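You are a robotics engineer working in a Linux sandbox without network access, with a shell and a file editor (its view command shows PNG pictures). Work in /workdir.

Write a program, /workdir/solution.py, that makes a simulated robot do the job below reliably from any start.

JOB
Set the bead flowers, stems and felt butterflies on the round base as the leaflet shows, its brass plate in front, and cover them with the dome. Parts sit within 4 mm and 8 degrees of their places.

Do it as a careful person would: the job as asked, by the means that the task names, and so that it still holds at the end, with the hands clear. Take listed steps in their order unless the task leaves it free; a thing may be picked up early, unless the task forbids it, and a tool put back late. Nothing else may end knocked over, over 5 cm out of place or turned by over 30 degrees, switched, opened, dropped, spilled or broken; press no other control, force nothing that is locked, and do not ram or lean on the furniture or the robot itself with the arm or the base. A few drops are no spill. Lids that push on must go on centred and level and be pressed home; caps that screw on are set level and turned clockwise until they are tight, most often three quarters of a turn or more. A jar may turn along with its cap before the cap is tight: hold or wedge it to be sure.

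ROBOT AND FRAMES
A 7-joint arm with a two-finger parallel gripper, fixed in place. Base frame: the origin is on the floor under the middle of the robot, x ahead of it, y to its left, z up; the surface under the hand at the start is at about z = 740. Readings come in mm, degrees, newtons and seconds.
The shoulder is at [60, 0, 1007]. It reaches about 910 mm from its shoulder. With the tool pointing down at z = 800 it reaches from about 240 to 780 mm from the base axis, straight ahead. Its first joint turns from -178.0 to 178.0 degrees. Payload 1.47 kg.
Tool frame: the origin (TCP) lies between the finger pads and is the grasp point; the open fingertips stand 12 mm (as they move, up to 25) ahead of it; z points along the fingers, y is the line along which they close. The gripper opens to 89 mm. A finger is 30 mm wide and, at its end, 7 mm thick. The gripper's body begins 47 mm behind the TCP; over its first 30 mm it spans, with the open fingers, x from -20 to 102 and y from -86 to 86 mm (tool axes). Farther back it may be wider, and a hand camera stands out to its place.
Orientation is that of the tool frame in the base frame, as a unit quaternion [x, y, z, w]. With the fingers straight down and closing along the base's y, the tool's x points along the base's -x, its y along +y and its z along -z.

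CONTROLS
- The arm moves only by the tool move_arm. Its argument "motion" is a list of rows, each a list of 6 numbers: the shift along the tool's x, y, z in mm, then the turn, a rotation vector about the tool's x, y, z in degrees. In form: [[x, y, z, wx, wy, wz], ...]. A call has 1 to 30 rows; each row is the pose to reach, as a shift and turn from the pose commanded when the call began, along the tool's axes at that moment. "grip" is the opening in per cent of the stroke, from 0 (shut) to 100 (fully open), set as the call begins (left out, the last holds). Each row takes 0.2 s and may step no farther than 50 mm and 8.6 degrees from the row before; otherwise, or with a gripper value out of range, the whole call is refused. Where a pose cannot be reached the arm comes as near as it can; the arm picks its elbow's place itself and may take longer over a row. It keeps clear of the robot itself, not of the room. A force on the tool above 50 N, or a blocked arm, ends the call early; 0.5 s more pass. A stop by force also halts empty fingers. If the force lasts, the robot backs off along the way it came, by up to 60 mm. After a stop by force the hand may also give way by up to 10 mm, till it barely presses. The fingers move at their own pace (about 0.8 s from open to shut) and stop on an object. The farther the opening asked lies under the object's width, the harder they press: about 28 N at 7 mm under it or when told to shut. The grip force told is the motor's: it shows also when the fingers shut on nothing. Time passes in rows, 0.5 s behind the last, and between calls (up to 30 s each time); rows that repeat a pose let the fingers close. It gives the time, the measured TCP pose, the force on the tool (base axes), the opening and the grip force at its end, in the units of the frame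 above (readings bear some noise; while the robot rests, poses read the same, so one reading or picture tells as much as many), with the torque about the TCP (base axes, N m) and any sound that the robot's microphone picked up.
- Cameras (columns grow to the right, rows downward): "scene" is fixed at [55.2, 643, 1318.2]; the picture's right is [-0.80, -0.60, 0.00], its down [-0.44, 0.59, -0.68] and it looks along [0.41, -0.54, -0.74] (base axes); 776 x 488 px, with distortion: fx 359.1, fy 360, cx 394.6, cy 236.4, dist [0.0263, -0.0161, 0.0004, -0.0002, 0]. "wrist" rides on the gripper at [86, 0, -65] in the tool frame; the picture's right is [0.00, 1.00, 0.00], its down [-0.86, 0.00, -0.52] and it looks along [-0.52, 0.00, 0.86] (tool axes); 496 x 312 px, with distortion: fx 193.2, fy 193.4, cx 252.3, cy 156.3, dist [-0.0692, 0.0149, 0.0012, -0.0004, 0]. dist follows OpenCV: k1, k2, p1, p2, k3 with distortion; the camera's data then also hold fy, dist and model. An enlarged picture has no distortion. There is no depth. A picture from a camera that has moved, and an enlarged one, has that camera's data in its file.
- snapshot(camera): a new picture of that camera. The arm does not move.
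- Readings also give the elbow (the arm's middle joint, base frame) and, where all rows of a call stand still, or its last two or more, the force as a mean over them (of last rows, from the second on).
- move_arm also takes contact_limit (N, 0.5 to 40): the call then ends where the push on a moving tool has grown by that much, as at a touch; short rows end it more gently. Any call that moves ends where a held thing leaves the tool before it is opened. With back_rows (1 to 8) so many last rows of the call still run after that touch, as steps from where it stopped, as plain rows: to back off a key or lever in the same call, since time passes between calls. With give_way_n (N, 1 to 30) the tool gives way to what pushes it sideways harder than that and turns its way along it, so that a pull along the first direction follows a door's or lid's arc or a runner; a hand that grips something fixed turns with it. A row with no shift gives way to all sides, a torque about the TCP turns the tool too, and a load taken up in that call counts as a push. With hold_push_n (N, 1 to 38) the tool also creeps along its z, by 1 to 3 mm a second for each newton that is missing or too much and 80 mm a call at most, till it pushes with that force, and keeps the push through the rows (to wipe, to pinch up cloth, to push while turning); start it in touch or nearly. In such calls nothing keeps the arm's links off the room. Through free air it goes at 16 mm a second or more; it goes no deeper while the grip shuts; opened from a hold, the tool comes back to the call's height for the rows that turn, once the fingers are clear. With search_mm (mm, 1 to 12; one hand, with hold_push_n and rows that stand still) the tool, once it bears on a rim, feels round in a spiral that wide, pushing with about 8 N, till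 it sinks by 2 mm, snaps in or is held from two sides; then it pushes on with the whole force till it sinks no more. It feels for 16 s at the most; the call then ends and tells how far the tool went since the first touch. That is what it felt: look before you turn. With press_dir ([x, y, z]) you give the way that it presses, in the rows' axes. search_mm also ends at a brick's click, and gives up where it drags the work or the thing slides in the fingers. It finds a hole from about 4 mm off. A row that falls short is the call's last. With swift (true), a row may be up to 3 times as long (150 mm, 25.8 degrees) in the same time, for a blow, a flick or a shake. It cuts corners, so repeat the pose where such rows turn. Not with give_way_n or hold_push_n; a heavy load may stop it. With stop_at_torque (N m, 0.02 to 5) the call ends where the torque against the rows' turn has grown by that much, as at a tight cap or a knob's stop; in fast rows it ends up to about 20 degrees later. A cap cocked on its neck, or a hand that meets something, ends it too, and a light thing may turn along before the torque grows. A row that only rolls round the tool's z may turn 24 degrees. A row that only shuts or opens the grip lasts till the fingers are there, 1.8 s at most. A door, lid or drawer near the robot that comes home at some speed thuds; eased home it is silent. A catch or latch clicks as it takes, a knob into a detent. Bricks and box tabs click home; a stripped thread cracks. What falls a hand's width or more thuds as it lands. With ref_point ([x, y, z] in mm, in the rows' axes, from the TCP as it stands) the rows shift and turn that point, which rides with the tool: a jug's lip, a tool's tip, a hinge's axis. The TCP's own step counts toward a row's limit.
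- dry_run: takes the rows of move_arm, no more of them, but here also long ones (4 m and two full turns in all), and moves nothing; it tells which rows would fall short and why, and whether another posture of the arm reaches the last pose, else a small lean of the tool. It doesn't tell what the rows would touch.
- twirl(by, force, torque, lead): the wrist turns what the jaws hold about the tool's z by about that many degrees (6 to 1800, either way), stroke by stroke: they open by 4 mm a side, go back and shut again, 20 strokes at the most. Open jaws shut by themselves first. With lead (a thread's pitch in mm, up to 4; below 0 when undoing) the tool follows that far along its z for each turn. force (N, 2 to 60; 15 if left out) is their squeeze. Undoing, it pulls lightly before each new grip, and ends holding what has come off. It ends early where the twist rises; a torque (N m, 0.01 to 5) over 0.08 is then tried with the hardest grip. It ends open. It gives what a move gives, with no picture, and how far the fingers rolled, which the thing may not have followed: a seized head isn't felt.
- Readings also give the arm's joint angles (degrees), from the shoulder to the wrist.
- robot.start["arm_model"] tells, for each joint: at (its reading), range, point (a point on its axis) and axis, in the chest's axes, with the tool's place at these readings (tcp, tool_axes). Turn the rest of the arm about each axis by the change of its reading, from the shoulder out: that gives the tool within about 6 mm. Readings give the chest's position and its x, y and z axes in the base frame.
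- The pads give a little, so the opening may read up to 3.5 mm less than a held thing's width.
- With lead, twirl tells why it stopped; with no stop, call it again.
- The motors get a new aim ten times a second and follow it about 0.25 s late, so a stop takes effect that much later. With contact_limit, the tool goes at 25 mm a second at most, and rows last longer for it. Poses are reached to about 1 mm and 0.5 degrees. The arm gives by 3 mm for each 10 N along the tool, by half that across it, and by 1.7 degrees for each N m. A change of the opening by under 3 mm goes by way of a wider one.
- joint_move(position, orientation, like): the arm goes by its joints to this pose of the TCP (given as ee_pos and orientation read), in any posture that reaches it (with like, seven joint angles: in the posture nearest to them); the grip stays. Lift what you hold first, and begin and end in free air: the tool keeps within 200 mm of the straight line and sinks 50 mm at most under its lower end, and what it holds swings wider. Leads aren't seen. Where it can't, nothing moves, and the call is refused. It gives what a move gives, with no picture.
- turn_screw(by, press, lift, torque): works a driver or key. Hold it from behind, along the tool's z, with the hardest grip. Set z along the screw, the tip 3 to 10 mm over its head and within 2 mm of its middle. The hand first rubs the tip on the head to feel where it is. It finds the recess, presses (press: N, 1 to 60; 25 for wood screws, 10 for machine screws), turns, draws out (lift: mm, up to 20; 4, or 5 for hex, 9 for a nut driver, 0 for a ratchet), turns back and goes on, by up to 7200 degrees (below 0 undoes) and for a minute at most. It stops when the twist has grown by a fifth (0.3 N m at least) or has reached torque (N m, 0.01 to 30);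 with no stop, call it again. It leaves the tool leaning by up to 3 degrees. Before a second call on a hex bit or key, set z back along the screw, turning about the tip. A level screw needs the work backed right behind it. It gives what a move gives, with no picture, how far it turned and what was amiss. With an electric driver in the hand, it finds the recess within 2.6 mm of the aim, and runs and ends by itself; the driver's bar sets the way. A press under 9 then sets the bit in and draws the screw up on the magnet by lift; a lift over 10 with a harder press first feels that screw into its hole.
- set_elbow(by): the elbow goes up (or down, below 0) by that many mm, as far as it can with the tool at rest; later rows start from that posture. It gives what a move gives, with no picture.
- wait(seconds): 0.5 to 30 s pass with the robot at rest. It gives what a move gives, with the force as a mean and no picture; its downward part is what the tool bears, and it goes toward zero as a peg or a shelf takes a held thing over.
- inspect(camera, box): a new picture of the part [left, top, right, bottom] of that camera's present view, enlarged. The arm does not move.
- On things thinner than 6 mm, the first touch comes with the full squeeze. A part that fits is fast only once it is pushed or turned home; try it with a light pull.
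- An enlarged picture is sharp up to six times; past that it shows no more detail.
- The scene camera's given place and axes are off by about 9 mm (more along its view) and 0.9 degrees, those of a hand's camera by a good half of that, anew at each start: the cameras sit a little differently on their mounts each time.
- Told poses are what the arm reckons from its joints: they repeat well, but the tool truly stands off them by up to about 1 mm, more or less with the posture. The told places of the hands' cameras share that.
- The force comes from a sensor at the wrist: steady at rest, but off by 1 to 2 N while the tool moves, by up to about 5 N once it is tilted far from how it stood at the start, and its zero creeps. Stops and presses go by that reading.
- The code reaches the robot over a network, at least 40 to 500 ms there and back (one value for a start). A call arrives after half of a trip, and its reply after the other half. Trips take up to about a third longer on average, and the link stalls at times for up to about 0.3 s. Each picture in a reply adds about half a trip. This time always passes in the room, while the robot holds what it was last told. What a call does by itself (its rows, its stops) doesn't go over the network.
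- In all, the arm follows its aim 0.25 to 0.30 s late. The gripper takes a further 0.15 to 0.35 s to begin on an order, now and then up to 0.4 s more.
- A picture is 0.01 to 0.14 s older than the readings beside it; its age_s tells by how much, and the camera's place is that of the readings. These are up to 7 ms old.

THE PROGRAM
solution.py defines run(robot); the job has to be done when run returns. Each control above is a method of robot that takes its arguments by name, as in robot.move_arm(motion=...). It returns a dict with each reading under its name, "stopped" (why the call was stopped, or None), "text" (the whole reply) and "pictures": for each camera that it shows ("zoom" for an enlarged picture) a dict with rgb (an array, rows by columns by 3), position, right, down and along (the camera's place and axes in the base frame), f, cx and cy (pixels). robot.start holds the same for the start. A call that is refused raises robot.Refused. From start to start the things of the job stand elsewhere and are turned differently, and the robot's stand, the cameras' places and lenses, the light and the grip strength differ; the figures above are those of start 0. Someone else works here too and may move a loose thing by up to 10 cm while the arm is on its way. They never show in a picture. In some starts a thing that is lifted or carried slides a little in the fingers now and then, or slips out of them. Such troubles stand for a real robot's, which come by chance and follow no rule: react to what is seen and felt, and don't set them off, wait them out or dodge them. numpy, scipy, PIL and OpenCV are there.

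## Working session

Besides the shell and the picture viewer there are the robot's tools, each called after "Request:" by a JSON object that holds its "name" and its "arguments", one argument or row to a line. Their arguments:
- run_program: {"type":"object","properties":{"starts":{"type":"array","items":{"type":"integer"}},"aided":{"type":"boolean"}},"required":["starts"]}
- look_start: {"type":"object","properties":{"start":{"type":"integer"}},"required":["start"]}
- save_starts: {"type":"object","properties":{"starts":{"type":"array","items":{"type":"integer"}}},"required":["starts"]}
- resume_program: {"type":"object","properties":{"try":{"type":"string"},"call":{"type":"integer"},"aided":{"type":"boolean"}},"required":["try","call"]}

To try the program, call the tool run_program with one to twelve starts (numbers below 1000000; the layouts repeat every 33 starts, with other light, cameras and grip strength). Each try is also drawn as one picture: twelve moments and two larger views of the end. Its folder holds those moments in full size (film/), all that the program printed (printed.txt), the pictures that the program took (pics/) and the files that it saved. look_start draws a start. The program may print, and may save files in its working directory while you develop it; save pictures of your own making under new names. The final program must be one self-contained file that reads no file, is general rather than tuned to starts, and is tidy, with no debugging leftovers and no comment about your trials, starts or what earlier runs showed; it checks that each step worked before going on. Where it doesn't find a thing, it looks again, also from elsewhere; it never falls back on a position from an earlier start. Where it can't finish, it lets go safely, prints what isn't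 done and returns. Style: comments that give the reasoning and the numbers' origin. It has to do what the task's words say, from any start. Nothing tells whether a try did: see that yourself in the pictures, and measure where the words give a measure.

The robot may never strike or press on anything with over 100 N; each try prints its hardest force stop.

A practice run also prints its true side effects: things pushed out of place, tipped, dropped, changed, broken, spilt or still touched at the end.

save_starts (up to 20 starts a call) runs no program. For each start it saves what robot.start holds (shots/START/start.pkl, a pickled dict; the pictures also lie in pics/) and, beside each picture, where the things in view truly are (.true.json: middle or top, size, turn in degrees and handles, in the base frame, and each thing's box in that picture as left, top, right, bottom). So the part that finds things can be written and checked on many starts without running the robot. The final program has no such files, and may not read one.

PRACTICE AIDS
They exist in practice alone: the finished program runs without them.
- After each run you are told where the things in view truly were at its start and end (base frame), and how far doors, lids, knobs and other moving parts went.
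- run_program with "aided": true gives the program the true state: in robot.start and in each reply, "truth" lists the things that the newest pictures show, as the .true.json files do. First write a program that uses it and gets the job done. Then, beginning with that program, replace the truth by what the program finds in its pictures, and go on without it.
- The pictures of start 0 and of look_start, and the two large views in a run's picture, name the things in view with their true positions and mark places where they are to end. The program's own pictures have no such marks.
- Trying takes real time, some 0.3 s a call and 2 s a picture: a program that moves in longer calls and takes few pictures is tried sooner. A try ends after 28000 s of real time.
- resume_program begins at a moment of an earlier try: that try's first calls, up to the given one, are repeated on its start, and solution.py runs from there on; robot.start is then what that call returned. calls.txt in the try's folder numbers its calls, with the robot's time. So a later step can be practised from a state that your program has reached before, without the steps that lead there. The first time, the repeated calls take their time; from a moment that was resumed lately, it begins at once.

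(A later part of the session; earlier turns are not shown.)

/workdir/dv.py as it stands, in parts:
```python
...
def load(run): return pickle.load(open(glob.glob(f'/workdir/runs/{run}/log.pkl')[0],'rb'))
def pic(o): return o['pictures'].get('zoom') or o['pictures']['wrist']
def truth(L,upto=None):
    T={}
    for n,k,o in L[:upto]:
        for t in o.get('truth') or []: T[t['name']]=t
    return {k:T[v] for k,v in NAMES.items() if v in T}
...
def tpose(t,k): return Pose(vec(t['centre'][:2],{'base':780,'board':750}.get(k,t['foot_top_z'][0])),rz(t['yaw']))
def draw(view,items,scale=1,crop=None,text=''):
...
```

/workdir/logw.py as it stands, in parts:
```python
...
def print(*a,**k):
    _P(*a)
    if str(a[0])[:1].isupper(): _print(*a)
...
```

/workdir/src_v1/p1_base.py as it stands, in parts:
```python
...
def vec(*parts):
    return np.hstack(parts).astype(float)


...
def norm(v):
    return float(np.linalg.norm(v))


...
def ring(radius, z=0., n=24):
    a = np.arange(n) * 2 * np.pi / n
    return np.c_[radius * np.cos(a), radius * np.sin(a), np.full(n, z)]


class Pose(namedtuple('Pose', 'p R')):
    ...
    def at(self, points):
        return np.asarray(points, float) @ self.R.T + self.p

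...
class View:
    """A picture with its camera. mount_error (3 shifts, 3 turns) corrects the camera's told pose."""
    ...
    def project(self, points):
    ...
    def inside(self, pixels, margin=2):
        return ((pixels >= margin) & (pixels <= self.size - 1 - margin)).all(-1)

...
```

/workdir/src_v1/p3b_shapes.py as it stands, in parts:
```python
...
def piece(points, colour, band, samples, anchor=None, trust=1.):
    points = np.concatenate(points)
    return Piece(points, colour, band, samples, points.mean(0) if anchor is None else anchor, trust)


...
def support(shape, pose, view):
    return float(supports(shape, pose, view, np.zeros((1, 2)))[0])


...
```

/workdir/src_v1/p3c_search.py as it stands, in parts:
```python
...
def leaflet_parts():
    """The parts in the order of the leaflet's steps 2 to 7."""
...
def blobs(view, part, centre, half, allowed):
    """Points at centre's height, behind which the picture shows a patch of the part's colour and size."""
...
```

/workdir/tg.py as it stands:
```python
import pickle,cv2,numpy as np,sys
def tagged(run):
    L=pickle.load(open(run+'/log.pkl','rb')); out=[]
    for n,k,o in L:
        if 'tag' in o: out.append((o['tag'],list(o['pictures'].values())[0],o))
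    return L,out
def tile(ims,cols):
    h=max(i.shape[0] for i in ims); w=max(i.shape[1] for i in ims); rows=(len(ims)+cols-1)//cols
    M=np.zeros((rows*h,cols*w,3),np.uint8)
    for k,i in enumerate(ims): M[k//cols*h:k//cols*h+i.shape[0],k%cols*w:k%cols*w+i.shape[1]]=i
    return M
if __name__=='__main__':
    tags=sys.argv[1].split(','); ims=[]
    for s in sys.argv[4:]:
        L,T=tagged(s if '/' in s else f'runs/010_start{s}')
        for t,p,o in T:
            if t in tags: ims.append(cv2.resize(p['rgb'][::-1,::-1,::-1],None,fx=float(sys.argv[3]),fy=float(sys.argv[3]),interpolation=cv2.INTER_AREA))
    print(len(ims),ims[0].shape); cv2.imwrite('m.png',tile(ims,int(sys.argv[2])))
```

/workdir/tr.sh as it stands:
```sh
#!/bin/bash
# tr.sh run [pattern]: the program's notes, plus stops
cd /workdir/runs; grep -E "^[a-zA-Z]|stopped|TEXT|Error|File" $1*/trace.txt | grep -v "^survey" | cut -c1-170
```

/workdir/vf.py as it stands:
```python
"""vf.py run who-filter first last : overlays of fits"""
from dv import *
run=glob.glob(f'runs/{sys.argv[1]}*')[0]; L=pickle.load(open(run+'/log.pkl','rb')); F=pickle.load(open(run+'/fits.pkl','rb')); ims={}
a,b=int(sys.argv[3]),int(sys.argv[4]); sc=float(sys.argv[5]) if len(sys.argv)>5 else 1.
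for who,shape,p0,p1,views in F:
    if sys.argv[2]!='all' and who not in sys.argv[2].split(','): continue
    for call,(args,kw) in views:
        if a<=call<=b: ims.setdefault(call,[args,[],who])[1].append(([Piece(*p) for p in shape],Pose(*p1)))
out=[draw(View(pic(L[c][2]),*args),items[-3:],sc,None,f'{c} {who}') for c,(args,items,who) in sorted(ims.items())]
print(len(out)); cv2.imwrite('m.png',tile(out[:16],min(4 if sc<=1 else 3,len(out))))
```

```bash
cd /workdir; ./tr.sh 013_start5 | cut -c1-150
```

```text
cal [-2.58 -3.73  0.94  0.09  0.18 -0.59] [413.13 378.01 780.67] -44.95 0.091
grip the red flower 2.04 60 0
see the red flower 0.91 [462.9 123.8 750. ] 0.0
two the red flower 0.73 [462.66 123.71 750.44] 0.0 1.2
skew 0.04 [-0.4  0.  -0. ]
held the red flower 0.77 moved [ -2.14   0.16 -20.71] rot [-0.1  2.8 -0. ]
  [37] move 5 t=67.5 p=[463.3, 124.2, 814.7] F=[0.2, 0.1, -0.3] w=0.0 j=[15, 6, 2, 138, -1, 36, 138] stopped in row 1: the held thing left the tool; t
     TEXT time: 67.5 | ee_pos: [463.3, 124.2, 814.7] | orientation: [-0.5, 0.866, -0.002, 0.002] | contact_force: [0.2, 0.1, -0.3] | wrist_torque: [-0
Trouble: the red flower a move ended early (stopped in row 1: the held thing left the tool; the commanded pose is now the measured one)
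found the red flower 0.63 [462.3 121.6 750. ]
grip the red flower 2.03 60 0
see the red flower 0.92 [462.8 123.5 750. ] 0.0
two the red flower 0.74 [462.55 123.5  750.36] 0.0 1.2
skew -0.01 [-0.3  1.  -0. ]
held the red flower 0.78 moved [-0.13 -0.04  0.3 ] rot [-0.1  0.3  0. ]
held the red flower 0.87 moved [-0.3   0.17 -0.12] rot [0.1 0.7 0. ]
base 0.75 [-0.5 -0.1 -0. ] 0.4
held the red flower 0.78 moved [ 0.27 -0.13  0.06] rot [-0.1 -0.6 -0. ]
hole red 1.67 [0.14 0.24 0.  ]
enter the red flower 0 None [ 0.3 -0.1  0.1]
  [70] move 7 t=116.8 p=[376.8, 341.0, 808.4] F=[0.3, 0.2, 0.3] w=30.0 j=[32, 14, 15, 129, -5, 38, 142] contact_limit=2 stopped in row 4: the force on
seat the red flower [0.81 0.28 1.54] [0.3 0.2 0.3]
check the red flower 0.86 [-0.1 -0.  -0.3] [-0.4 -0.3  0. ]
grip the yellow flower 1.68 75 0
see the yellow flower 0.91 [508.4  78.2 750. ] 0.0
two the yellow flower 0.81 [508.61  78.18 749.89] 0.0 0.9
skew 0.06 [-0.3  0.4  0. ]
held the yellow flower 0.82 moved [0.13 0.39 0.25] rot [ 0.5 -0.1  0. ]
held the yellow flower 0.83 moved [ 0.24  0.06 -0.22] rot [-0.  -0.6  0. ]
base 0.82 [ 0.  -1.2 -0. ] 0.0
held the yellow flower 0.72 moved [-0.58 -0.05 -0.28] rot [-0.2  1.7  0. ]
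hole yellow 1.66 [-0.14 -0.34  0.  ]
enter the yellow flower 0 None [ 0.   0.5 -0.2]
seat the yellow flower [ 0.    0.   -0.93] [0.5 0.5 1. ]
check the yellow flower 0.83 [ 0.6 -0.2  0.7] [0.4 0.7 0. ]
grip the pink flower 1.64 -225 0
see the pink flower 0.88 [416.  170.1 750. ] 0.0
two the pink flower 0.67 [416.01 170.09 749.88] 0.0 -1.0
skew -0.05 [-0.1  3.1  0. ]
held the pink flower 0.74 moved [-0.22 -0.15 -0.84] rot [-0.3  0.5 -0. ]
held the pink flower 0.83 moved [0.22 0.02 0.04] rot [-0.2 -0.6 -0. ]
base 0.67 [ 0.1  0.4 -0. ] 0.8
held the pink flower 0.74 moved [-0.24 -0.02 -0.12] rot [ 0.   0.7 -0. ]
hole pink 1.86 [-0.5  -1.17  0.  ]
  [120] move 8 t=191.4 p=[473.2, 367.3, 821.1] F=[0.1, 0.8, -0.4] w=30.8 j=[18, 29, 27, 106, -17, 49, 67] contact_limit=3 stopped in row 8: the force 
enter the pink flower 0 2.9248717026258646 [ 0.1  0.8 -0.4]
held the pink flower 0.76 moved [ 0.21 -0.    0.  ] rot [ 0.4 -0.4 -0. ]
hole pink 1.82 [0.37 0.88 0.  ]
  [125] move 8 t=197.5 p=[472.2, 367.6, 817.4] F=[1.5, 0.7, 0.1] w=30.8 j=[18, 29, 27, 107, -17, 48, 67] contact_limit=3 stopped in row 8: the force o
enter the pink flower 1 5.0 [1.5 0.7 0.1]
seat the pink flower [1.   0.07 2.51] [3.2 1.  1.1]
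check the pink flower 0.81 [-0.6 -0.3  0.2] [ 0.8 -0.8 -0. ]
grip the short stem 1.7 -90 0
Trouble: the short stem a move ended early (it fell short)
grip the short stem 1.62 -75 0
see the short stem 0.5 [165.7 420.6 750. ] 0.0
two the short stem 0.67 [165.68 421.07 750.94] 0.0 -2.5
skew -0.04 [ 0.   0.9 -0. ]
held the short stem 0.8 moved [ 0.02 -0.13  0.1 ] rot [-0.6 -0.   0. ]
held the short stem 0.84 moved [ 0.09 -0.09 -0.06] rot [-0.1 -0.2  0. ]
base 0.81 [-0.1 -0.1 -0. ] 0.1
held the short stem 0.8 moved [-1.79 -0.05 -0.37] rot [-0.   2.8 -0. ]
held the short stem 0.89 moved [1.83 0.11 0.38] rot [ 0.2 -2.9  0. ]
held the short stem 0.83 moved [-0.85 -0.06 -0.25] rot [-0.1  1.5 -0. ]
hole short 2.18 [0.08 0.4  0.  ]
enter the short stem 0 None [ 0.   0.4 -0.5]
  [159] move 8 t=251.7 p=[426.1, 341.0, 819.6] F=[0.6, 0.3, 0.0] w=13.7 j=[5, 23, 41, 120, -23, 45, -18] contact_limit=2 stopped in row 6: the force o
seat the short stem [ 0.   0.  -1.2] [0.6 0.3 0. ]
check the short stem 0.47 [ 0.1 -0.1  0.7] [0.2 0.6 0. ]
grip the medium stem 1.63 -135 0
see the medium stem 0.73 [126.8 459.2 750. ] 0.0
two the medium stem 0.65 [126.85 459.3  750.18] 0.0 2.8
skew -0.05 [-0.1  0.6 -0. ]
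held the medium stem 0.42 moved [-2.61  0.49 -5.48] rot [-0.2  2.5 -0. ]
  [175] move 5 t=280.6 p=[127.2, 459.1, 850.5] F=[0.2, 0.6, -0.4] w=0.0 j=[31, 13, 51, 127, -14, 45, 47] stopped in row 1: the held thing left the too
     TEXT time: 280.6 | ee_pos: [127.2, 459.1, 850.5] | orientation: [0.924, 0.382, -0.001, 0.0] | contact_force: [0.2, 0.6, -0.4] | wrist_torque: [-0
Trouble: the medium stem a move ended early (stopped in row 1: the held thing left the tool; the commanded pose is now the measured one)
found the medium stem 0.41 [127.9 460.1 750. ]
grip the medium stem 1.62 -105 0
see the medium stem 0.51 [128.2 462.4 750. ] 0.0
two the medium stem 0.47 [128.42 462.29 749.88] 0.1 2.3
skew 0.13 [-1.4  0.2 -0. ]
held the medium stem 0.79 moved [-1.67 -1.13  0.19] rot [-1.3  1.6 -0. ]
held the medium stem 0.71 moved [4.49 0.18 0.8 ] rot [ 0.1 -4.3 -0. ]
base 0.82 [-0.9  0.5 -0. ] 0.8
held the medium stem 0.74 moved [-0.67 -0.04 -0.3 ] rot [0.  0.7 0. ]
hole medium 1.81 [-0.27 -0.37  0.  ]
enter the medium stem 0 None [ 0.5  0.3 -0.5]
  [206] move 8 t=326.5 p=[374.6, 391.2, 842.7] F=[0.3, 0.4, -0.1] w=13.7 j=[18, 18, 35, 120, -17, 45, 37] contact_limit=2 stopped in row 8: the force 
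seat the medium stem [ 0.   0.  -1.2] [ 0.3  0.4 -0.1]
check the medium stem 0.66 [-1.9  1.9 -0.2] [-2.4 -1.6 -0. ]
grip the medium stem 1.62 -90 0
see the medium stem 0.66 [374.4 389.8 764.6] 2.8
two the medium stem 0.76 [374.62 389.96 764.84] 2.8 -45.0
skew 0.0 [0.1 0.1 0. ]
held the medium stem 0.64 moved [-1.   -0.17 -0.76] rot [-0.3  0.9  0. ]
  [222] move 8 t=353.0 p=[374.3, 391.5, 843.6] F=[0.5, 0.3, -0.3] w=14.0 j=[13, 20, 41, 118, -19, 48, -25] contact_limit=2 stopped in row 7: the force
seat the medium stem [ 0.   0.  -1.2] [ 0.5  0.3 -0.3]
check the medium stem 0.68 [ 2.1 -1.   0.7] [ 1.4  2.1 -0. ]
grip the medium stem 1.63 -150 0
see the medium stem 0.68 [374.5 390.5 765.4] 2.5
two the medium stem 0.64 [374.27 390.18 764.67] 2.6 -45.0
skew -0.1 [-0.4  1.4 -0. ]
held the medium stem 0.55 moved [-1.59 -0.02 -0.64] rot [-0.2  1.5 -0. ]
seat the medium stem [-0.   0.  -1.2] [ 0.7  1.  -0.5]
check the medium stem 0.67 [0.5 0.1 0.4] [-0.   0.1 -0. ]
found the long stem 0.44 [204.4 381.8 750. ]
grip the long stem 1.63 -120 0
see the long stem 0.74 [204.8 381.2 750. ] 0.0
two the long stem 0.84 [204.67 380.94 749.16] 0.1 -4.1
skew -0.09 [-0.1 -0.5  0. ]
held the long stem 0.92 moved [-4.49  0.05  0.46] rot [-0.1  3.1  0. ]
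held the long stem 0.86 moved [4.34 0.14 0.51] rot [ 0.1 -3.   0. ]
base 0.73 [-0.3  0.7 -0. ] -0.6
held the long stem 0.91 moved [-0.52  0.01  0.2 ] rot [0.1 0.3 0. ]
hole long 2.09 [-0.09  0.6   0.  ]
enter the long stem 0 None [ 0.3  0.4 -0.6]
  [272] move 8 t=429.0 p=[428.8, 394.2, 866.0] F=[0.6, 0.7, -0.3] w=14.0 j=[9, 26, 43, 108, -21, 54, 12] contact_limit=2 stopped in row 7: the force o
seat the long stem [ 0.   0.  -1.2] [ 0.6  0.7 -0.3]
check the long stem 0.75 [ 0.3 -0.2  1.4] [0.2 0.1 0. ]
grip the orange butterfly 4.51 45 22
see the orange butterfly 0.84 [247.3 622.5 764. ] 0.0
two the orange butterfly 0.82 [247.82 623.21 763.4 ] 1.0 -44.9
skew -0.23 [ 0.  -0.2  0.1]
held the orange butterfly 0.81 moved [ 0.01  0.48 -0.44] rot [0.6 0.  0.6]
held the orange butterfly 0.82 moved [ 0.2  -0.   -0.07] rot [-0.  -0.2  0.2]
base 0.67 [ 0.9 -0.7 -0. ] 0.1
stem the short stem 0.44 [ 0.28 -0.6   0.65]
held the orange butterfly 0.8 moved [-0.13  0.12  0.07] rot [0.2 0.2 0.1]
stem the short stem 0.57 [ 0.38 -0.9   0.56]
enter the orange butterfly 0 None [ 0.7  0.6 -0.2]
seat the orange butterfly [ 0.   0.  -1.2] [ 1.2  0.7 -0.5]
check the orange butterfly 0.83 [ 1.1  0.4 -0.5] [0.5 0.  0.4]
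grip the blue butterfly 3.43 45 22
see the blue butterfly 0.83 [215.2 505.5 764. ] 0.0
two the blue butterfly 0.83 [215.55 506.   763.75] 0.8 -44.9
skew -0.39 [ 0.  -0.6  0.1]
held the blue butterfly 0.83 moved [ 0.62  0.25 -0.64] rot [ 0.1 -0.7  0.1]
held the blue butterfly 0.84 moved [ 1.5  -1.68  0.16] rot [-1.4 -2.3  2.7]
base 0.64 [ 0.  -0.1 -0. ] -0.5
stem the medium stem 0.66 [ 0.13 -0.37  0.39]
held the blue butterfly 0.83 moved [ 0.03 -0.01 -0.04] rot [-0.   0.   0.3]
stem the medium stem 0.86 [ 0.15 -0.32  0.41]
enter the blue butterfly 0 None [ 0.8  0.6 -0.2]
seat the blue butterfly [ 0.   0.  -1.2] [ 0.7  0.4 -0.1]
check the blue butterfly 0.83 [ 1.4  0.6 -0.4] [0.5 0.2 0.4]
grip the purple butterfly 3.21 45 22
see the purple butterfly 0.82 [328.3 540.9 764. ] 0.0
two the purple butterfly 0.79 [328.71 541.47 763.66] 0.9 -45.1
skew -0.37 [ 0.1 -0.5  0.1]
held the purple butterfly 0.77 moved [ 0.72  0.14 -0.25] rot [-0.4 -1.1 -0.3]
held the purple butterfly 0.75 moved [ 0.17 -0.04 -0.14] rot [-0.1 -0.1 -0. ]
base 0.55 [-1.3 -1.  -0. ] 0.0
stem the long stem 0.78 [ 1.66  1.15 -0.01]
held the purple butterfly 0.78 moved [-0.28 -0.    0.11] rot [ 0.   0.5 -0.1]
stem the long stem 0.95 [1.75 1.08 0.02]
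enter the purple butterfly 0 None [ 0.9  0.4 -0.4]
  [351] move 8 t=538.4 p=[433.2, 398.5, 894.6] F=[0.8, 0.3, 0.4] w=61.6 j=[-29, 43, 84, 123, -66, 46, -135] contact_limit=2 stopped in row 8: the forc
seat the purple butterfly [ 0.   0.  -1.2] [0.8 0.3 0.4]
check the purple butterfly 0.83 [-1.4 -1.5  0.3] [ 1.9 -1.7 -0.3]
grip the dome 1.61 -75 0
see the dome 0.88 [586. 212. 750.] 0.0
two the dome 0.81 [586.1  211.95 749.77] 0.0 2.9
skew 0.11 [-0. -0. -0.]
held the dome 0.61 moved [-0.01  0.28 -0.55] rot [-0. -0.  0.]
base 0.65 [ 0.7  1.4 -0. ] 0.4
held the dome 0.56 moved [-0.16  0.02  0.1 ] rot [-0. -0. -0.]
  [374] move 16 t=580.9 p=[412.6, 379.2, 940.1] F=[0.5, 0.1, -2.7] w=27.3 j=[-12, 24, 68, 108, -24, 65, -38] contact_limit=3 stopped in row 16: the fo
dome down [ 0.8  0.3 -0.8] [ 0.5  0.1 -2.7]
check the dome 0.71 [ 0.4 -0.7 -1. ] [0. 0. 0.]
Missing: []
```

View /workdir/runs/013_start5/film.png

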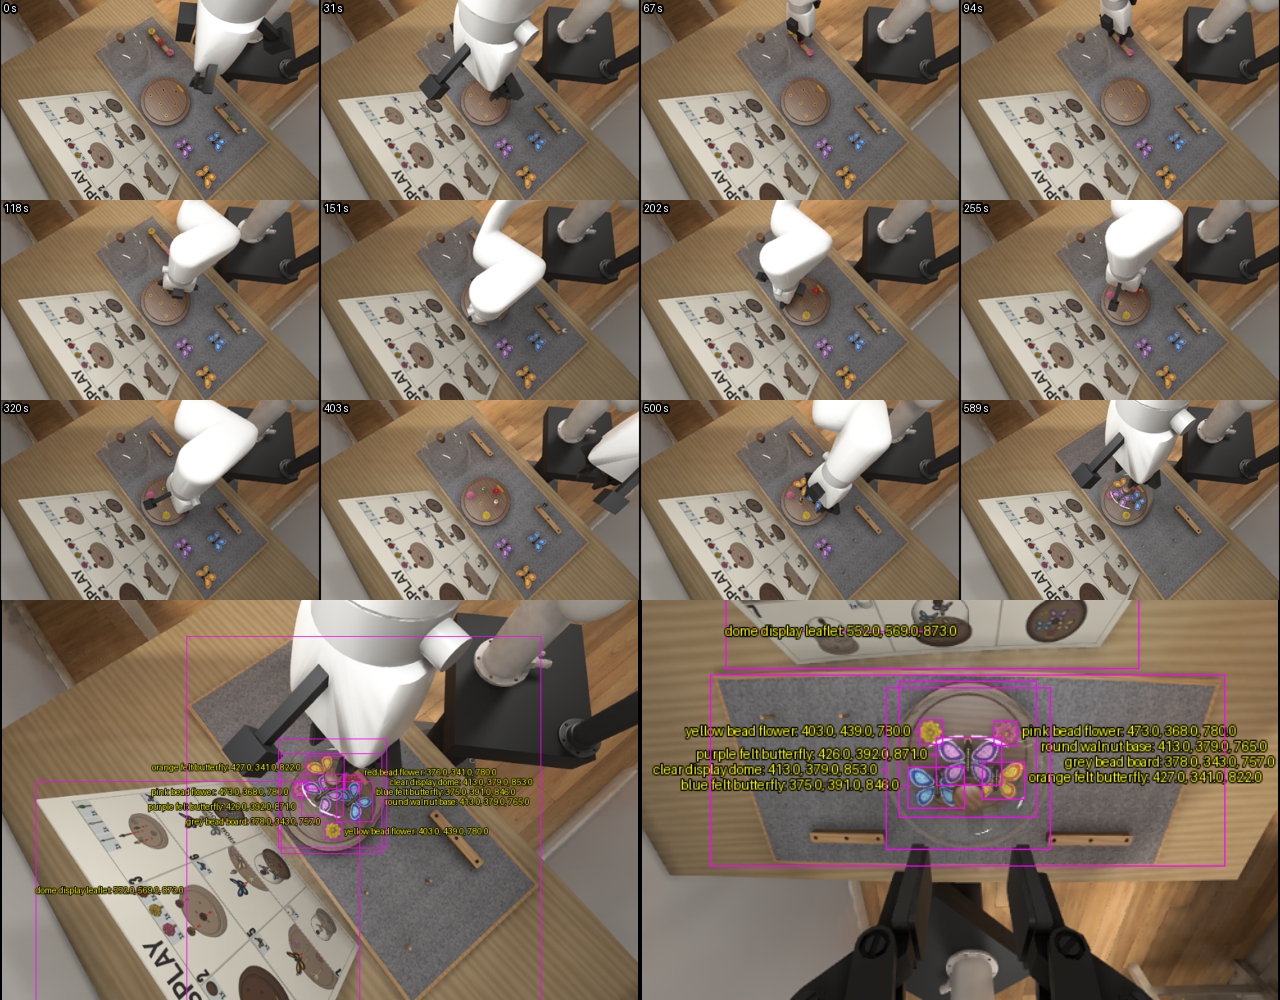

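```bash
cd /workdir && cat > th.py <<'E'
"""th.py run name first last: history of the true state"""
from dv import *
L=load(sys.argv[1]+'*'); last=None
for c in range(int(sys.argv[3]),min(int(sys.argv[4]),len(L))):
    o=L[c][2]
    s=[(t['name'][:4],t['centre'],t['yaw'],t.get('tilt'),t['foot_top_z']) for t in o.get('truth',[]) or [] if any(n in t['name'] for n in sys.argv[2].split(','))]
    if s and s!=last: print(c,L[c][0][:4],o.get('ee_pos'),o.get('gripper_width'),*s); last=s
E
python th.py 013_start5 long,purple 345 380 | cut -c1-200;  python th.py 013_start5 red 30 40;  python th.py 013_start5 medium 170 178; python th.py 013_start5 medium 203 245; awk '/== set_part the medium/,/== set_part the long/' runs/013_start3/trace.txt | grep -v pic | cut -c1-150 | head -60
```

```text
345 insp None None ('long', [429.0, 394.0, 815.0], -71.0, 0, [764.0, 865.0]) ('purp', [428.0, 393.0, 939.0], -45.0, 2, [921.0, 957.0])
346 move [434.8, 400.6, 915.3] 61.6 ('long', [429.0, 394.0, 815.0], -71.0, 0, [764.0, 865.0]) ('purp', [428.0, 394.0, 892.0], -45.0, 2, [874.0, 910.0])
347 insp None None ('long', [429.0, 394.0, 815.0], -71.0, 0, [764.0, 865.0]) ('purp', [428.0, 394.0, 892.0], -45.0, 2, [873.0, 910.0])
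348 move [435.5, 399.8, 908.3] 61.6 ('long', [429.0, 394.0, 815.0], -71.0, 0, [764.0, 865.0]) ('purp', [428.0, 394.0, 885.0], -45.0, 2, [867.0, 903.0])
349 move [435.6, 400.3, 900.8] 61.6 ('long', [429.0, 394.0, 815.0], -71.0, 0, [764.0, 865.0]) ('purp', [428.0, 394.0, 877.0], -45.0, 2, [860.0, 895.0])
350 move [433.3, 398.3, 897.2] 61.6 ('long', [427.0, 393.0, 815.0], -71.0, 2, [764.0, 865.0]) ('purp', [426.0, 392.0, 874.0], -45.0, 1, [856.0, 892.0])
351 move [433.2, 398.5, 894.6] 61.6 ('long', [427.0, 393.0, 815.0], -71.0, 2, [764.0, 865.0]) ('purp', [426.0, 392.0, 871.0], -45.0, 2, [853.0, 889.0])
30 move [462.7, 123.6, 820.1] 46.0 ('red ', [463.0, 124.0, 765.0], -45.0, 0, [750.0, 781.0])
34 move [463.5, 124.5, 792.5] 30.0 ('red ', [463.0, 124.0, 766.0], -45.0, 0, [750.0, 781.0])
35 move [463.2, 124.2, 814.8] 22.2 ('red ', [463.0, 124.0, 765.0], -45.0, 0, [750.0, 781.0])
170 insp None None ('medi', [127.0, 460.0, 788.0], -45.0, 0, [750.0, 825.0])
172 move [127.6, 459.3, 828.5] 14.0 ('medi', [127.0, 460.0, 788.0], -45.0, 1, [750.0, 826.0])
173 move [127.1, 459.2, 850.2] 12.9 ('medi', [128.0, 460.0, 788.0], -27.0, 1, [750.0, 826.0])
174 insp None None ('medi', [129.0, 461.0, 788.0], -27.0, 3, [750.0, 826.0])
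175 move [127.2, 459.1, 850.5] 0.0 ('medi', [128.0, 461.0, 788.0], -27.0, 3, [750.0, 826.0])
203 move [374.6, 390.4, 861.6] 13.7 ('medi', [375.0, 390.0, 821.0], -77.0, 0, [783.0, 859.0])
204 move [374.6, 391.2, 854.2] 13.7 ('medi', [375.0, 391.0, 813.0], -77.0, 0, [776.0, 851.0])
205 move [374.6, 391.0, 844.9] 13.7 ('medi', [375.0, 391.0, 804.0], -77.0, 0, [767.0, 842.0])
206 move [374.6, 391.2, 842.7] 13.7 ('medi', [375.0, 391.0, 802.0], -77.0, 0, [764.0, 840.0])
207 move [374.6, 391.2, 842.7] 23.8 ('medi', [374.0, 392.0, 802.0], -77.0, 3, [764.0, 840.0])
220 move [374.2, 391.1, 845.2] 14.0 ('medi', [374.0, 391.0, 804.0], -78.0, 0, [766.0, 842.0])
222 move [374.3, 391.5, 843.6] 14.0 ('medi', [374.0, 392.0, 802.0], -78.0, 0, [764.0, 840.0])
223 move [374.3, 391.5, 843.6] 23.8 ('medi', [376.0, 390.0, 802.0], -78.0, 3, [764.0, 840.0])
236 move [375.7, 391.2, 845.6] 13.3 ('medi', [375.0, 391.0, 805.0], -78.0, 1, [767.0, 843.0])
238 move [375.7, 391.0, 843.2] 13.3 ('medi', [375.0, 391.0, 802.0], -78.0, 1, [764.0, 840.0])
239 move [375.7, 391.3, 842.2] 23.0 ('medi', [375.0, 391.0, 802.0], -78.0, 0, [764.0, 840.0])
== set_part the medium stem after call 141
grip the medium stem 1.63 -135 0
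  [142] move 2 t=286.9 p=[437.3, 297.9, 895.4] F=[-0.1, -0.3, -0.2] w=23.6 j=[12, 8, 28, 121, -5, 52, 26] 
  [143] move 12 t=290.3 p=[142.3, 406.9, 895.1] F=[-0.4, -0.3, 0.0] w=30.4 j=[31, -7, 47, 135, 6, 50, 28] grip=33.8 
  [144] move 2 t=291.8 p=[142.7, 407.2, 883.5] F=[0.3, 0.1, 0.6] w=30.4 j=[31, -5, 47, 136, 5, 48, 30] 
see the medium stem 0.73 [161.8 423.8 750. ] 0.0
  [146] move 4 t=294.5 p=[161.5, 424.2, 856.2] F=[-0.3, -0.2, 0.4] w=30.4 j=[30, 4, 47, 133, -5, 44, 35] 
  [147] move 8 t=297.1 p=[161.9, 423.7, 827.9] F=[-0.2, -0.1, -0.1] w=30.4 j=[31, 9, 45, 134, -10, 40, 39] contact_limit=4 
two the medium stem 0.63 [162.03 424.09 750.71] 0.0 1.9
  [149] move 2 t=299.3 p=[162.4, 424.6, 829.4] F=[0.0, -0.4, 0.3] w=30.4 j=[31, 9, 45, 134, -10, 40, 39] 
skew -0.01 [-0.   0.3 -0. ]
  [150] move 1 t=301.2 p=[162.3, 424.5, 829.3] F=[0.0, -0.3, 0.4] w=14.0 j=[31, 9, 45, 135, -10, 39, 39] grip=0.0 
  [151] move 7 t=303.6 p=[162.2, 424.4, 851.4] F=[0.4, -0.2, 0.1] w=14.0 j=[30, 5, 47, 134, -6, 43, 36] 
held the medium stem 0.7 moved [-4.83 -0.02 -0.78] rot [-0.1  4.7  0. ]
  [153] move 5 t=306.6 p=[162.9, 424.0, 916.2] F=[-0.1, 0.0, 0.1] w=14.0 j=[30, -4, 46, 129, 4, 54, 29] 
  [154] move 11 t=309.8 p=[412.4, 355.9, 915.2] F=[-0.2, -0.7, -0.2] w=14.0 j=[16, 14, 30, 110, -5, 62, 36] 
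held the medium stem 0.7 moved [4.99 0.03 0.94] rot [-0.  -4.8 -0. ]
base 0.86 [-0.3  0.4 -0. ] 0.8
  [157] move 4 t=313.3 p=[410.4, 356.2, 868.4] F=[0.7, -0.2, 0.6] w=14.0 j=[18, 14, 29, 118, -9, 50, 39] 
held the medium stem 0.69 moved [-0.57 -0.09 -0.13] rot [-0.   0.6  0. ]
hole medium 1.66 [-0.02  0.07  0.  ]
  [159] move 2 t=315.6 p=[410.9, 356.2, 863.3] F=[-0.2, -0.6, 0.0] w=14.0 j=[18, 15, 29, 118, -9, 49, 39] 
  [160] move 8 t=318.4 p=[411.4, 356.7, 858.2] F=[0.4, -0.2, 0.5] w=14.0 j=[18, 16, 29, 118, -10, 48, 39] contact_limit=3 stopped in row 8: the force 
enter the medium stem 0 1.9678901951793932 [ 0.4 -0.2  0.5]
  [161] move 2 t=319.8 p=[411.0, 356.7, 863.8] F=[0.3, -0.3, -0.4] w=14.0 j=[18, 15, 29, 118, -9, 49, 39] 
  [162] move 2 t=321.2 p=[410.3, 356.0, 868.0] F=[0.3, -0.2, 0.2] w=14.0 j=[18, 15, 29, 118, -9, 50, 39] 
held the medium stem 0.7 moved [-0.92  0.04 -0.25] rot [0.1 0.9 0. ]
hole medium 1.62 [-0.    0.07  0.  ]
  [164] move 2 t=323.6 p=[410.4, 356.2, 862.0] F=[0.3, -0.6, 0.1] w=14.0 j=[18, 16, 29, 118, -9, 50, 39] 
  [165] move 8 t=325.7 p=[410.4, 356.4, 859.2] F=[0.2, -0.3, 0.2] w=14.0 j=[18, 16, 29, 118, -10, 50, 39] contact_limit=3 stopped in row 6: the force 
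enter the medium stem 1 -0.14654913819310877 [ 0.2 -0.3  0.2]
  [166] move 2 t=327.2 p=[410.6, 355.7, 863.8] F=[0.3, -0.4, 0.0] w=14.0 j=[18, 16, 29, 117, -9, 51, 38] 
  [167] move 2 t=328.6 p=[410.0, 355.8, 868.0] F=[-0.1, -0.4, -0.1] w=14.0 j=[18, 15, 29, 117, -8, 51, 38] 
held the medium stem 0.67 moved [-1.03  0.04 -0.19] rot [-0.   1.1  0. ]
hole medium 1.56 [-0.12 -0.07  0.  ]
  [169] move 2 t=330.9 p=[408.9, 355.5, 862.3] F=[0.0, -0.3, 0.0] w=14.0 j=[18, 16, 29, 117, -8, 52, 38] 
  [170] move 8 t=333.1 p=[409.0, 355.7, 859.1] F=[0.3, -0.5, 0.9] w=14.0 j=[18, 16, 29, 117, -8, 51, 38] contact_limit=3 stopped in row 6: the force o
enter the medium stem 2 0.15063800225914292 [ 0.3 -0.5  0.9]
  [171] move 2 t=334.6 p=[409.1, 355.6, 863.7] F=[0.0, 0.0, -0.1] w=14.0 j=[18, 16, 29, 117, -8, 52, 38] 
  [172] move 2 t=336.1 p=[410.6, 355.7, 868.0] F=[-0.1, -0.1, -0.1] w=14.0 j=[18, 16, 29, 116, -8, 52, 37] 
held the medium stem 0.66 moved [-0.74  0.06 -0.21] rot [0.1 0.8 0. ]
hole medium 1.66 [-0.2  -0.12  0.  ]
  [174] move 2 t=338.5 p=[412.1, 356.4, 863.1] F=[0.3, -0.2, 0.0] w=14.0 j=[18, 17, 29, 116, -8, 53, 38] 
  [175] move 8 t=340.6 p=[412.4, 356.7, 858.9] F=[0.1, -0.1, 0.4] w=14.0 j=[18, 17, 29, 116, -8, 52, 38] contact_limit=3 stopped in row 6: the force o
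enter the medium stem 3 0.5648433066140797 [ 0.1 -0.1  0.4]
  [176] move 2 t=342.1 p=[411.9, 356.5, 863.7] F=[-0.1, -0.1, -0.1] w=14.0 j=[18, 17, 29, 115, -8, 53, 38] 
  [177] move 2 t=343.6 p=[410.4, 356.1, 868.3] F=[0.1, 0.0, -0.4] w=14.0 j=[18, 16, 29, 116, -8, 53, 37] 
held the medium stem 0.64 moved [-1.42 -0.07 -0.14] rot [-0.   1.3  0. ]
hole medium 1.61 [0.13 0.11 0.  ]
  [179] move 2 t=345.9 p=[411.9, 355.0, 862.1] F=[0.2, 0.0, -0.3] w=14.0 j=[18, 18, 29, 114, -7, 54, 37] 
  [180] move 8 t=348.0 p=[411.4, 354.6, 858.7] F=[-0.1, -0.3, 0.3] w=14.0 j=[18, 18, 29, 115, -8, 54, 37] contact_limit=3 stopped in row 6: the force 
enter the medium stem 4 0.9039599661538205 [-0.1 -0.3  0.3]
  [181] move 2 t=349.4 p=[411.4, 354.8, 863.8] F=[0.0, 0.1, 0.0] w=14.0 j=[18, 17, 29, 115, -7, 54, 37] 
  [182] move 2 t=350.9 p=[411.5, 356.7, 869.3] F=[0.0, -0.4, -0.2] w=14.0 j=[18, 17, 29, 114, -7, 55, 37] 
held the medium stem 0.62 moved [-1.51  0.09 -0.3 ] rot [ 0.1  1.5 -0. ]
  [184] move 2 t=353.1 p=[411.5, 356.9, 868.5] F=[0.1, -0.3, -0.4] w=14.0 j=[17, 18, 29, 113, -6, 57, 36] 
held the medium stem 0.62 moved [-1.56 -0.04 -0.21] rot [-0.1  1.6  0. ]
  [186] move 2 t=355.3 p=[412.7, 357.2, 868.8] F=[0.1, -0.1, -0.1] w=14.0 j=[18, 19, 29, 111, -6, 59, 36] 
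held the medium stem 0.58 moved [-1.65 -0.07 -0.13] rot [-0.1  1.6 -0. ]
hole medium 1.69 [0.21 0.08 0.  ]
```

```bash
cd /workdir && python vf.py 013_start3 fit_held 150 178 .85
```

```text
7
```

View /workdir/m.png

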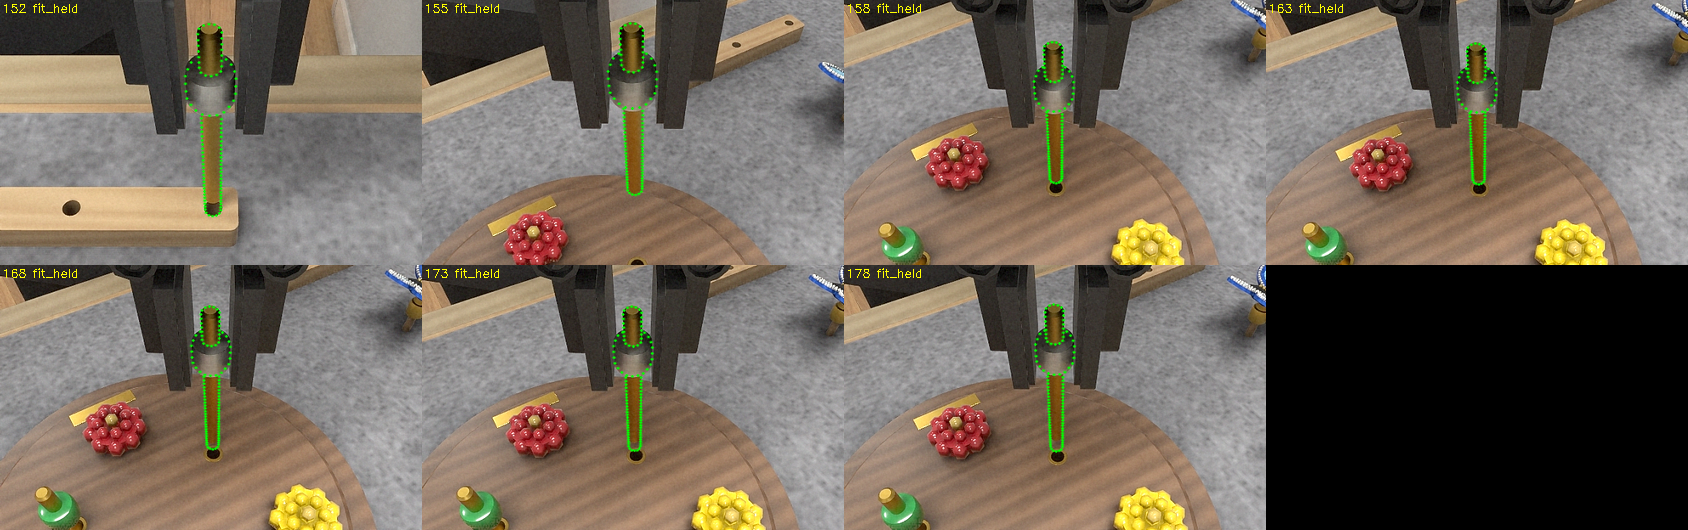

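```bash
cd /workdir && awk '/== set_part the short/,/see the short/' runs/013_start5/trace.txt | grep -v pic | cut -c1-150; grep survey runs/013_start*/trace.txt; python vf.py 013_start5 search 20 27 1; cat t6.py
```

```text
== set_part the short stem after call 132
grip the short stem 1.7 -90 0
  [133] move 12 t=215.6 p=[169.0, 393.5, 868.3] F=[9.4, -1.6, 0.9] w=31.6 j=[13, -7, 62, 138, 8, 45, -21] grip=33.8 
  [134] wait 0 t=216.7 p=[168.5, 393.6, 868.7] F=[8.5, -1.2, 2.2] w=31.2 j=[13, -8, 62, 138, 8, 45, -21] seconds=0.5 
Trouble: the short stem a move ended early (it fell short)
== recover  after call 134
  [135] move 1 t=218.8 p=[169.9, 393.3, 869.5] F=[1.4, -0.1, -0.1] w=41.7 j=[13, -8, 62, 138, 8, 45, -22] grip=46.4 
  [136] move 5 t=220.5 p=[165.9, 393.9, 959.0] F=[0.3, 0.2, -0.6] w=41.7 j=[18, -19, 52, 130, 17, 63, -29] 
== set_part the short stem after call 136
grip the short stem 1.62 -75 0
  [137] move 6 t=226.5 p=[171.2, 396.4, 859.6] F=[0.5, -0.1, -0.1] w=29.6 j=[16, -3, 58, 138, 4, 44, -34] grip=33.8 
see the short stem 0.5 [165.7 420.6 750. ] 0.0
runs/013_start3/trace.txt:survey the dome 0.85 [621.9 177.  750. ]
runs/013_start3/trace.txt:survey the blue butterfly 0.83 [250.5 471.1 764. ]
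runs/013_start3/trace.txt:survey the pink flower 0.83 [441.  141.8 750. ]
runs/013_start3/trace.txt:survey the purple butterfly 0.82 [363.9 506.5 764. ]
runs/013_start3/trace.txt:survey the orange butterfly 0.76 [282.4 587.8 764. ]
runs/013_start3/trace.txt:survey the yellow flower 0.72 [543.9  41.7 750. ]
runs/013_start3/trace.txt:survey the red flower 0.72 [497.8  87.4 750. ]
runs/013_start3/trace.txt:survey the medium stem 0.64 [160.6 424.7 750. ]
runs/013_start3/trace.txt:survey the long stem 0.47 [239.8 347.  750. ]
runs/013_start5/trace.txt:survey the dome 0.84 [586.5 212.7 750. ]
runs/013_start5/trace.txt:survey the purple butterfly 0.8 [328.7 540.8 764. ]
runs/013_start5/trace.txt:survey the pink flower 0.78 [416.  168.5 750. ]
runs/013_start5/trace.txt:survey the blue butterfly 0.75 [215.4 505.4 764. ]
runs/013_start5/trace.txt:survey the yellow flower 0.73 [508.6  77.  750. ]
runs/013_start5/trace.txt:survey the orange butterfly 0.73 [247.2 622.1 764. ]
runs/013_start5/trace.txt:survey the red flower 0.66 [462.9 121.6 750. ]
runs/013_start5/trace.txt:survey the medium stem 0.59 [124.9 458.6 750. ]
runs/013_start5/trace.txt:survey the short stem 0.48 [165.3 420.1 750. ]
6
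from dv import *
C=pickle.load(open('cal.pkl','rb')); G=pickle.load(open('gains.pkl','rb')); ims=[]
for s in (3,10,20,15,2,11):
    L=load(f'010_start{s}'); T=truth(L); t0=time.time()
    V=lambda tag:[View(pic(o),C[s],G[s]) for _,_,o in L if o.get('tag')==tag]
    base=tpose(T['base'],'base'); b=find_board(V('wide')[0],base); print(s,'board',(b.p-tpose(T['board'],'board').p).round(1),round(b.yaw,2),T['board']['yaw'],round(support(FELT,b,V('wide')[0]),2),round(time.time()-t0,1))
    on=lambda P:(np.abs(b.inverse().at(P)[...,:2])<[375,170]).all(-1)
    tiles=V('tile'); row=[]
    for p in leaflet_parts():
        F=search(p,tiles,[(750+14*(p.kind=='butterfly'),np.eye(3))],b.p,400,on); tp=tpose(T[p.name],p.name)
        good=[f for f in F if norm(f[1].p-tp.p)<8]; bad=[f for f in F if norm(f[1].p-tp.p)>=8]
        row.append(f"{p.name[:3]} {good[0][0] if good else -1:.2f}/{bad[0][0] if bad else 0:.2f} e{norm(F[0][1].p-tp.p):.1f}"+(f" y{F[0][1].yaw:.0f}" if p.kind=='butterfly' else ''))
    print('  ',' | '.join(row),round(time.time()-t0,1))
    pb=fit(BASE,base.shifted(vec(3,3,0)),[tiles[1]],(8,8,0,0,0,5),8); print('   base',(pb.p-base.p).round(1),round(pb.yaw,1),round(support(BASE,pb,tiles[1]),2))
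    if s in(3,2): ims+=[draw(V('wide')[0],[(FELT,b)],1.6),draw(tiles[1],[(BASE,pb)],1.6)]
cv2.imwrite('m.png',tile(ims,2))
```

```bash
cd /workdir && cat > t11.py <<'E'
from dv import *
ims=[]
for run in ('013_start5','013_start3'):
    L=load(run); F=pickle.load(open(f'runs/{run}/fits.pkl','rb')); T=truth(L,30)
    args=[v for w,_,_,_,v in F if w=='search'][0][0][1][0]
    calls=[i for i,(n,k,o) in enumerate(L[:30]) if n=='inspect'][-6:]
    V=[View(pic(L[c][2]),*args) for c in calls]
    for k in ('short','medium','long'):
        p=[q for q in leaflet_parts() if q.name==k][0]; tp=tpose(T[k],k)
        for c,v in zip(calls,V):
            if v.inside(v.project(tp.at(p.spot)),5):
                B=blobs(v,p,vec(378,343,750+p.spot[2]),420,lambda P:True)
                print(run,k,c,round(support(p.shape,tp,v),2),[round(norm(b-tp.at(p.spot))) for b in B])
    ims+=[draw(V[0],[],1.5),draw(V[1],[],1.5)]
cv2.imwrite('m.png',tile(ims,2))
E
python t11.py
```

```text
013_start5 short 21 0.37 [0]
013_start5 short 22 0.34 [2]
013_start5 short 23 0.41 [0]
013_start5 long 22 0.37 [168, 170, 148, 27, 105]
013_start3 short 21 0.14 []
013_start3 short 22 0.12 []
013_start3 long 22 0.47 [154, 123, 2, 30, 25]
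```

View /workdir/m.png

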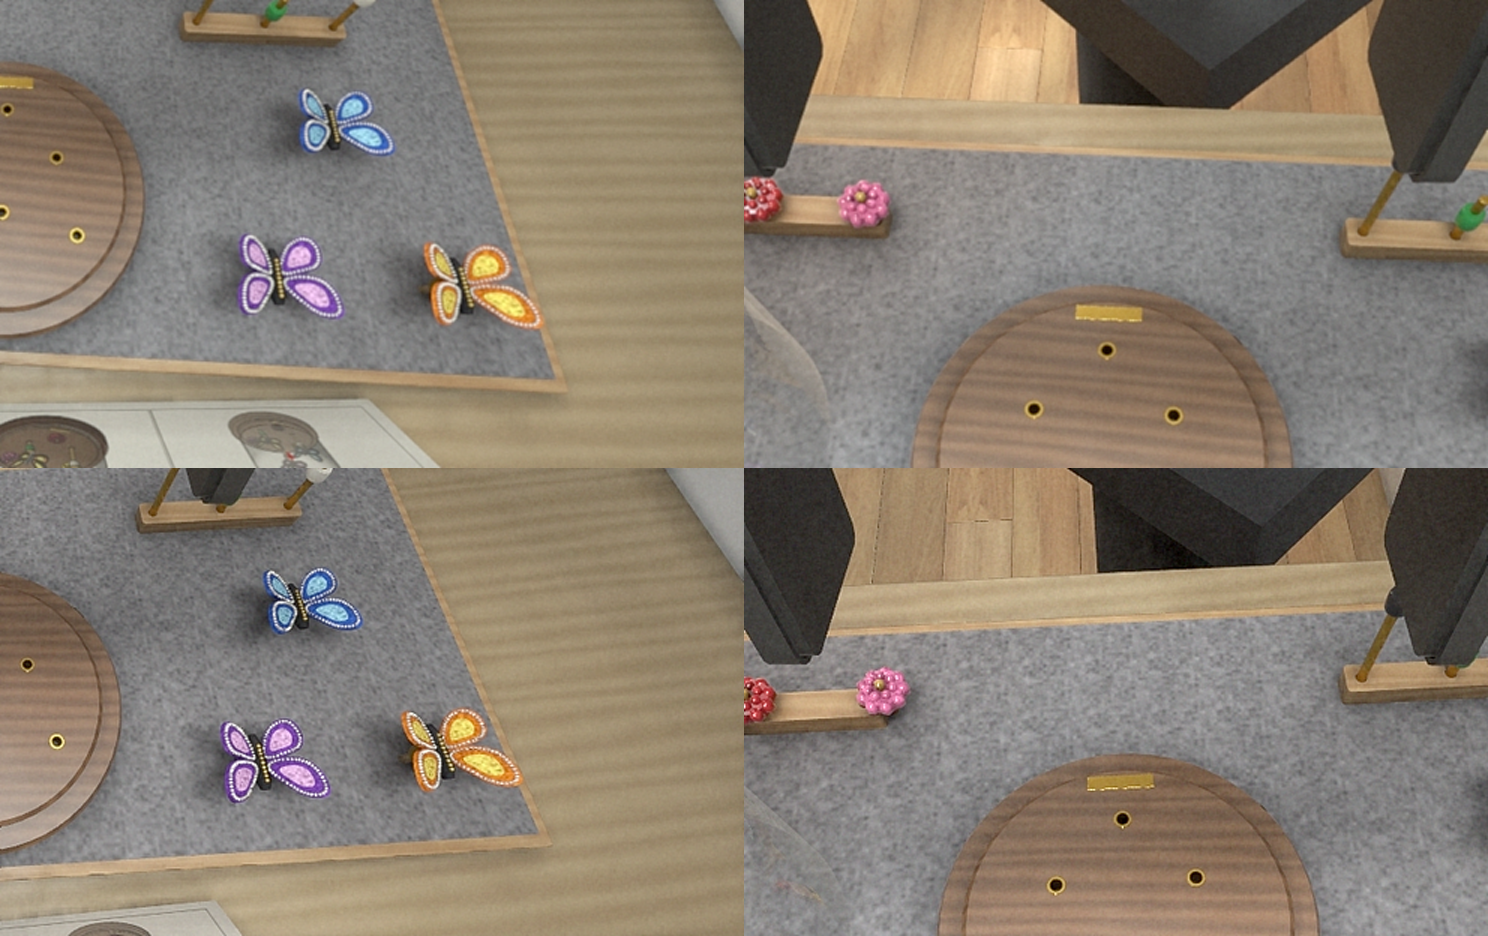

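```bash
cd /workdir
cat > t12.py <<'E'
from dv import *
run='013_start5'; L=load(run); F=pickle.load(open(f'runs/{run}/fits.pkl','rb')); T=truth(L,30)
args=[v for w,_,_,_,v in F if w=='search'][0][0][1][0]
b=tpose(T['board'],'board'); ims=[]
def box(x0,x1,y0,y1,z0,z1): return piece([[(x,y,z) for x in(x0,x1) for y in (y0,y1) for z in (z0,z1)]],'felt',2,120)
S=[[box(135,295,-107,-83,0,16)],[box(-275,-135,-107,-83,0,16)],[box(-362,362,-157,157,0,0)],[box(-370,370,-165,165,4,4)]]+[[piece([ring(3,z)+[u,v,0] for z in(0,25)],'felt',2,30)] for u,v in((-175,105),(-230,0),(-290,105))]
snaps=[i for i,(n,k,o) in enumerate(L) if n=='snapshot']; print(snaps)
for c in (22,25,249,250): 
    ims.append(draw(View(pic(L[c][2]),*args),[(s,b) for s in S],1.6,None,str(c)))
cv2.imwrite('m.png',tile(ims,2))
print(L[0][2]['arm_model'])
E
python t12.py | cut -c1-1500
```

```text
[3, 18, 19]
{'at': [49.86, -3.79, 0.69, 105.4, 0.05, 78.38, -129.43], 'range': [[-175.0, 175.0], [-116.0, 118.0], [-175.0, 175.0], [-3.0, 181.0], [-175.0, 175.0], [-95.0, 178.0], [-175.0, 175.0]], 'point': [[60.0, 0.0, 0.0], [60.0, 0.0, 0.0], [47.5, -14.8, 292.4], [80.8, 25.6, 295.8], [303.9, 296.7, 302.9], [303.9, 296.7, 302.9], [352.2, 355.4, 205.9]], 'axis': [[0.0, 0.0, 1.0], [-0.7645, 0.6446, 0.0], [-0.0427, -0.0506, 0.9978], [-0.7722, 0.6354, -0.0008], [0.6226, 0.7563, -0.2011], [-0.7721, 0.6356, 0.0], [0.0002, 0.0002, -1.0]], 'slides': [False, False, False, False, False, False, False], 'tcp': [352.2, 355.5, 56.1], 'tool_axes': [[-1.0, 0.0005, -0.0002], [0.0005, 1.0, 0.0002], [0.0002, 0.0002, -1.0]]}
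```

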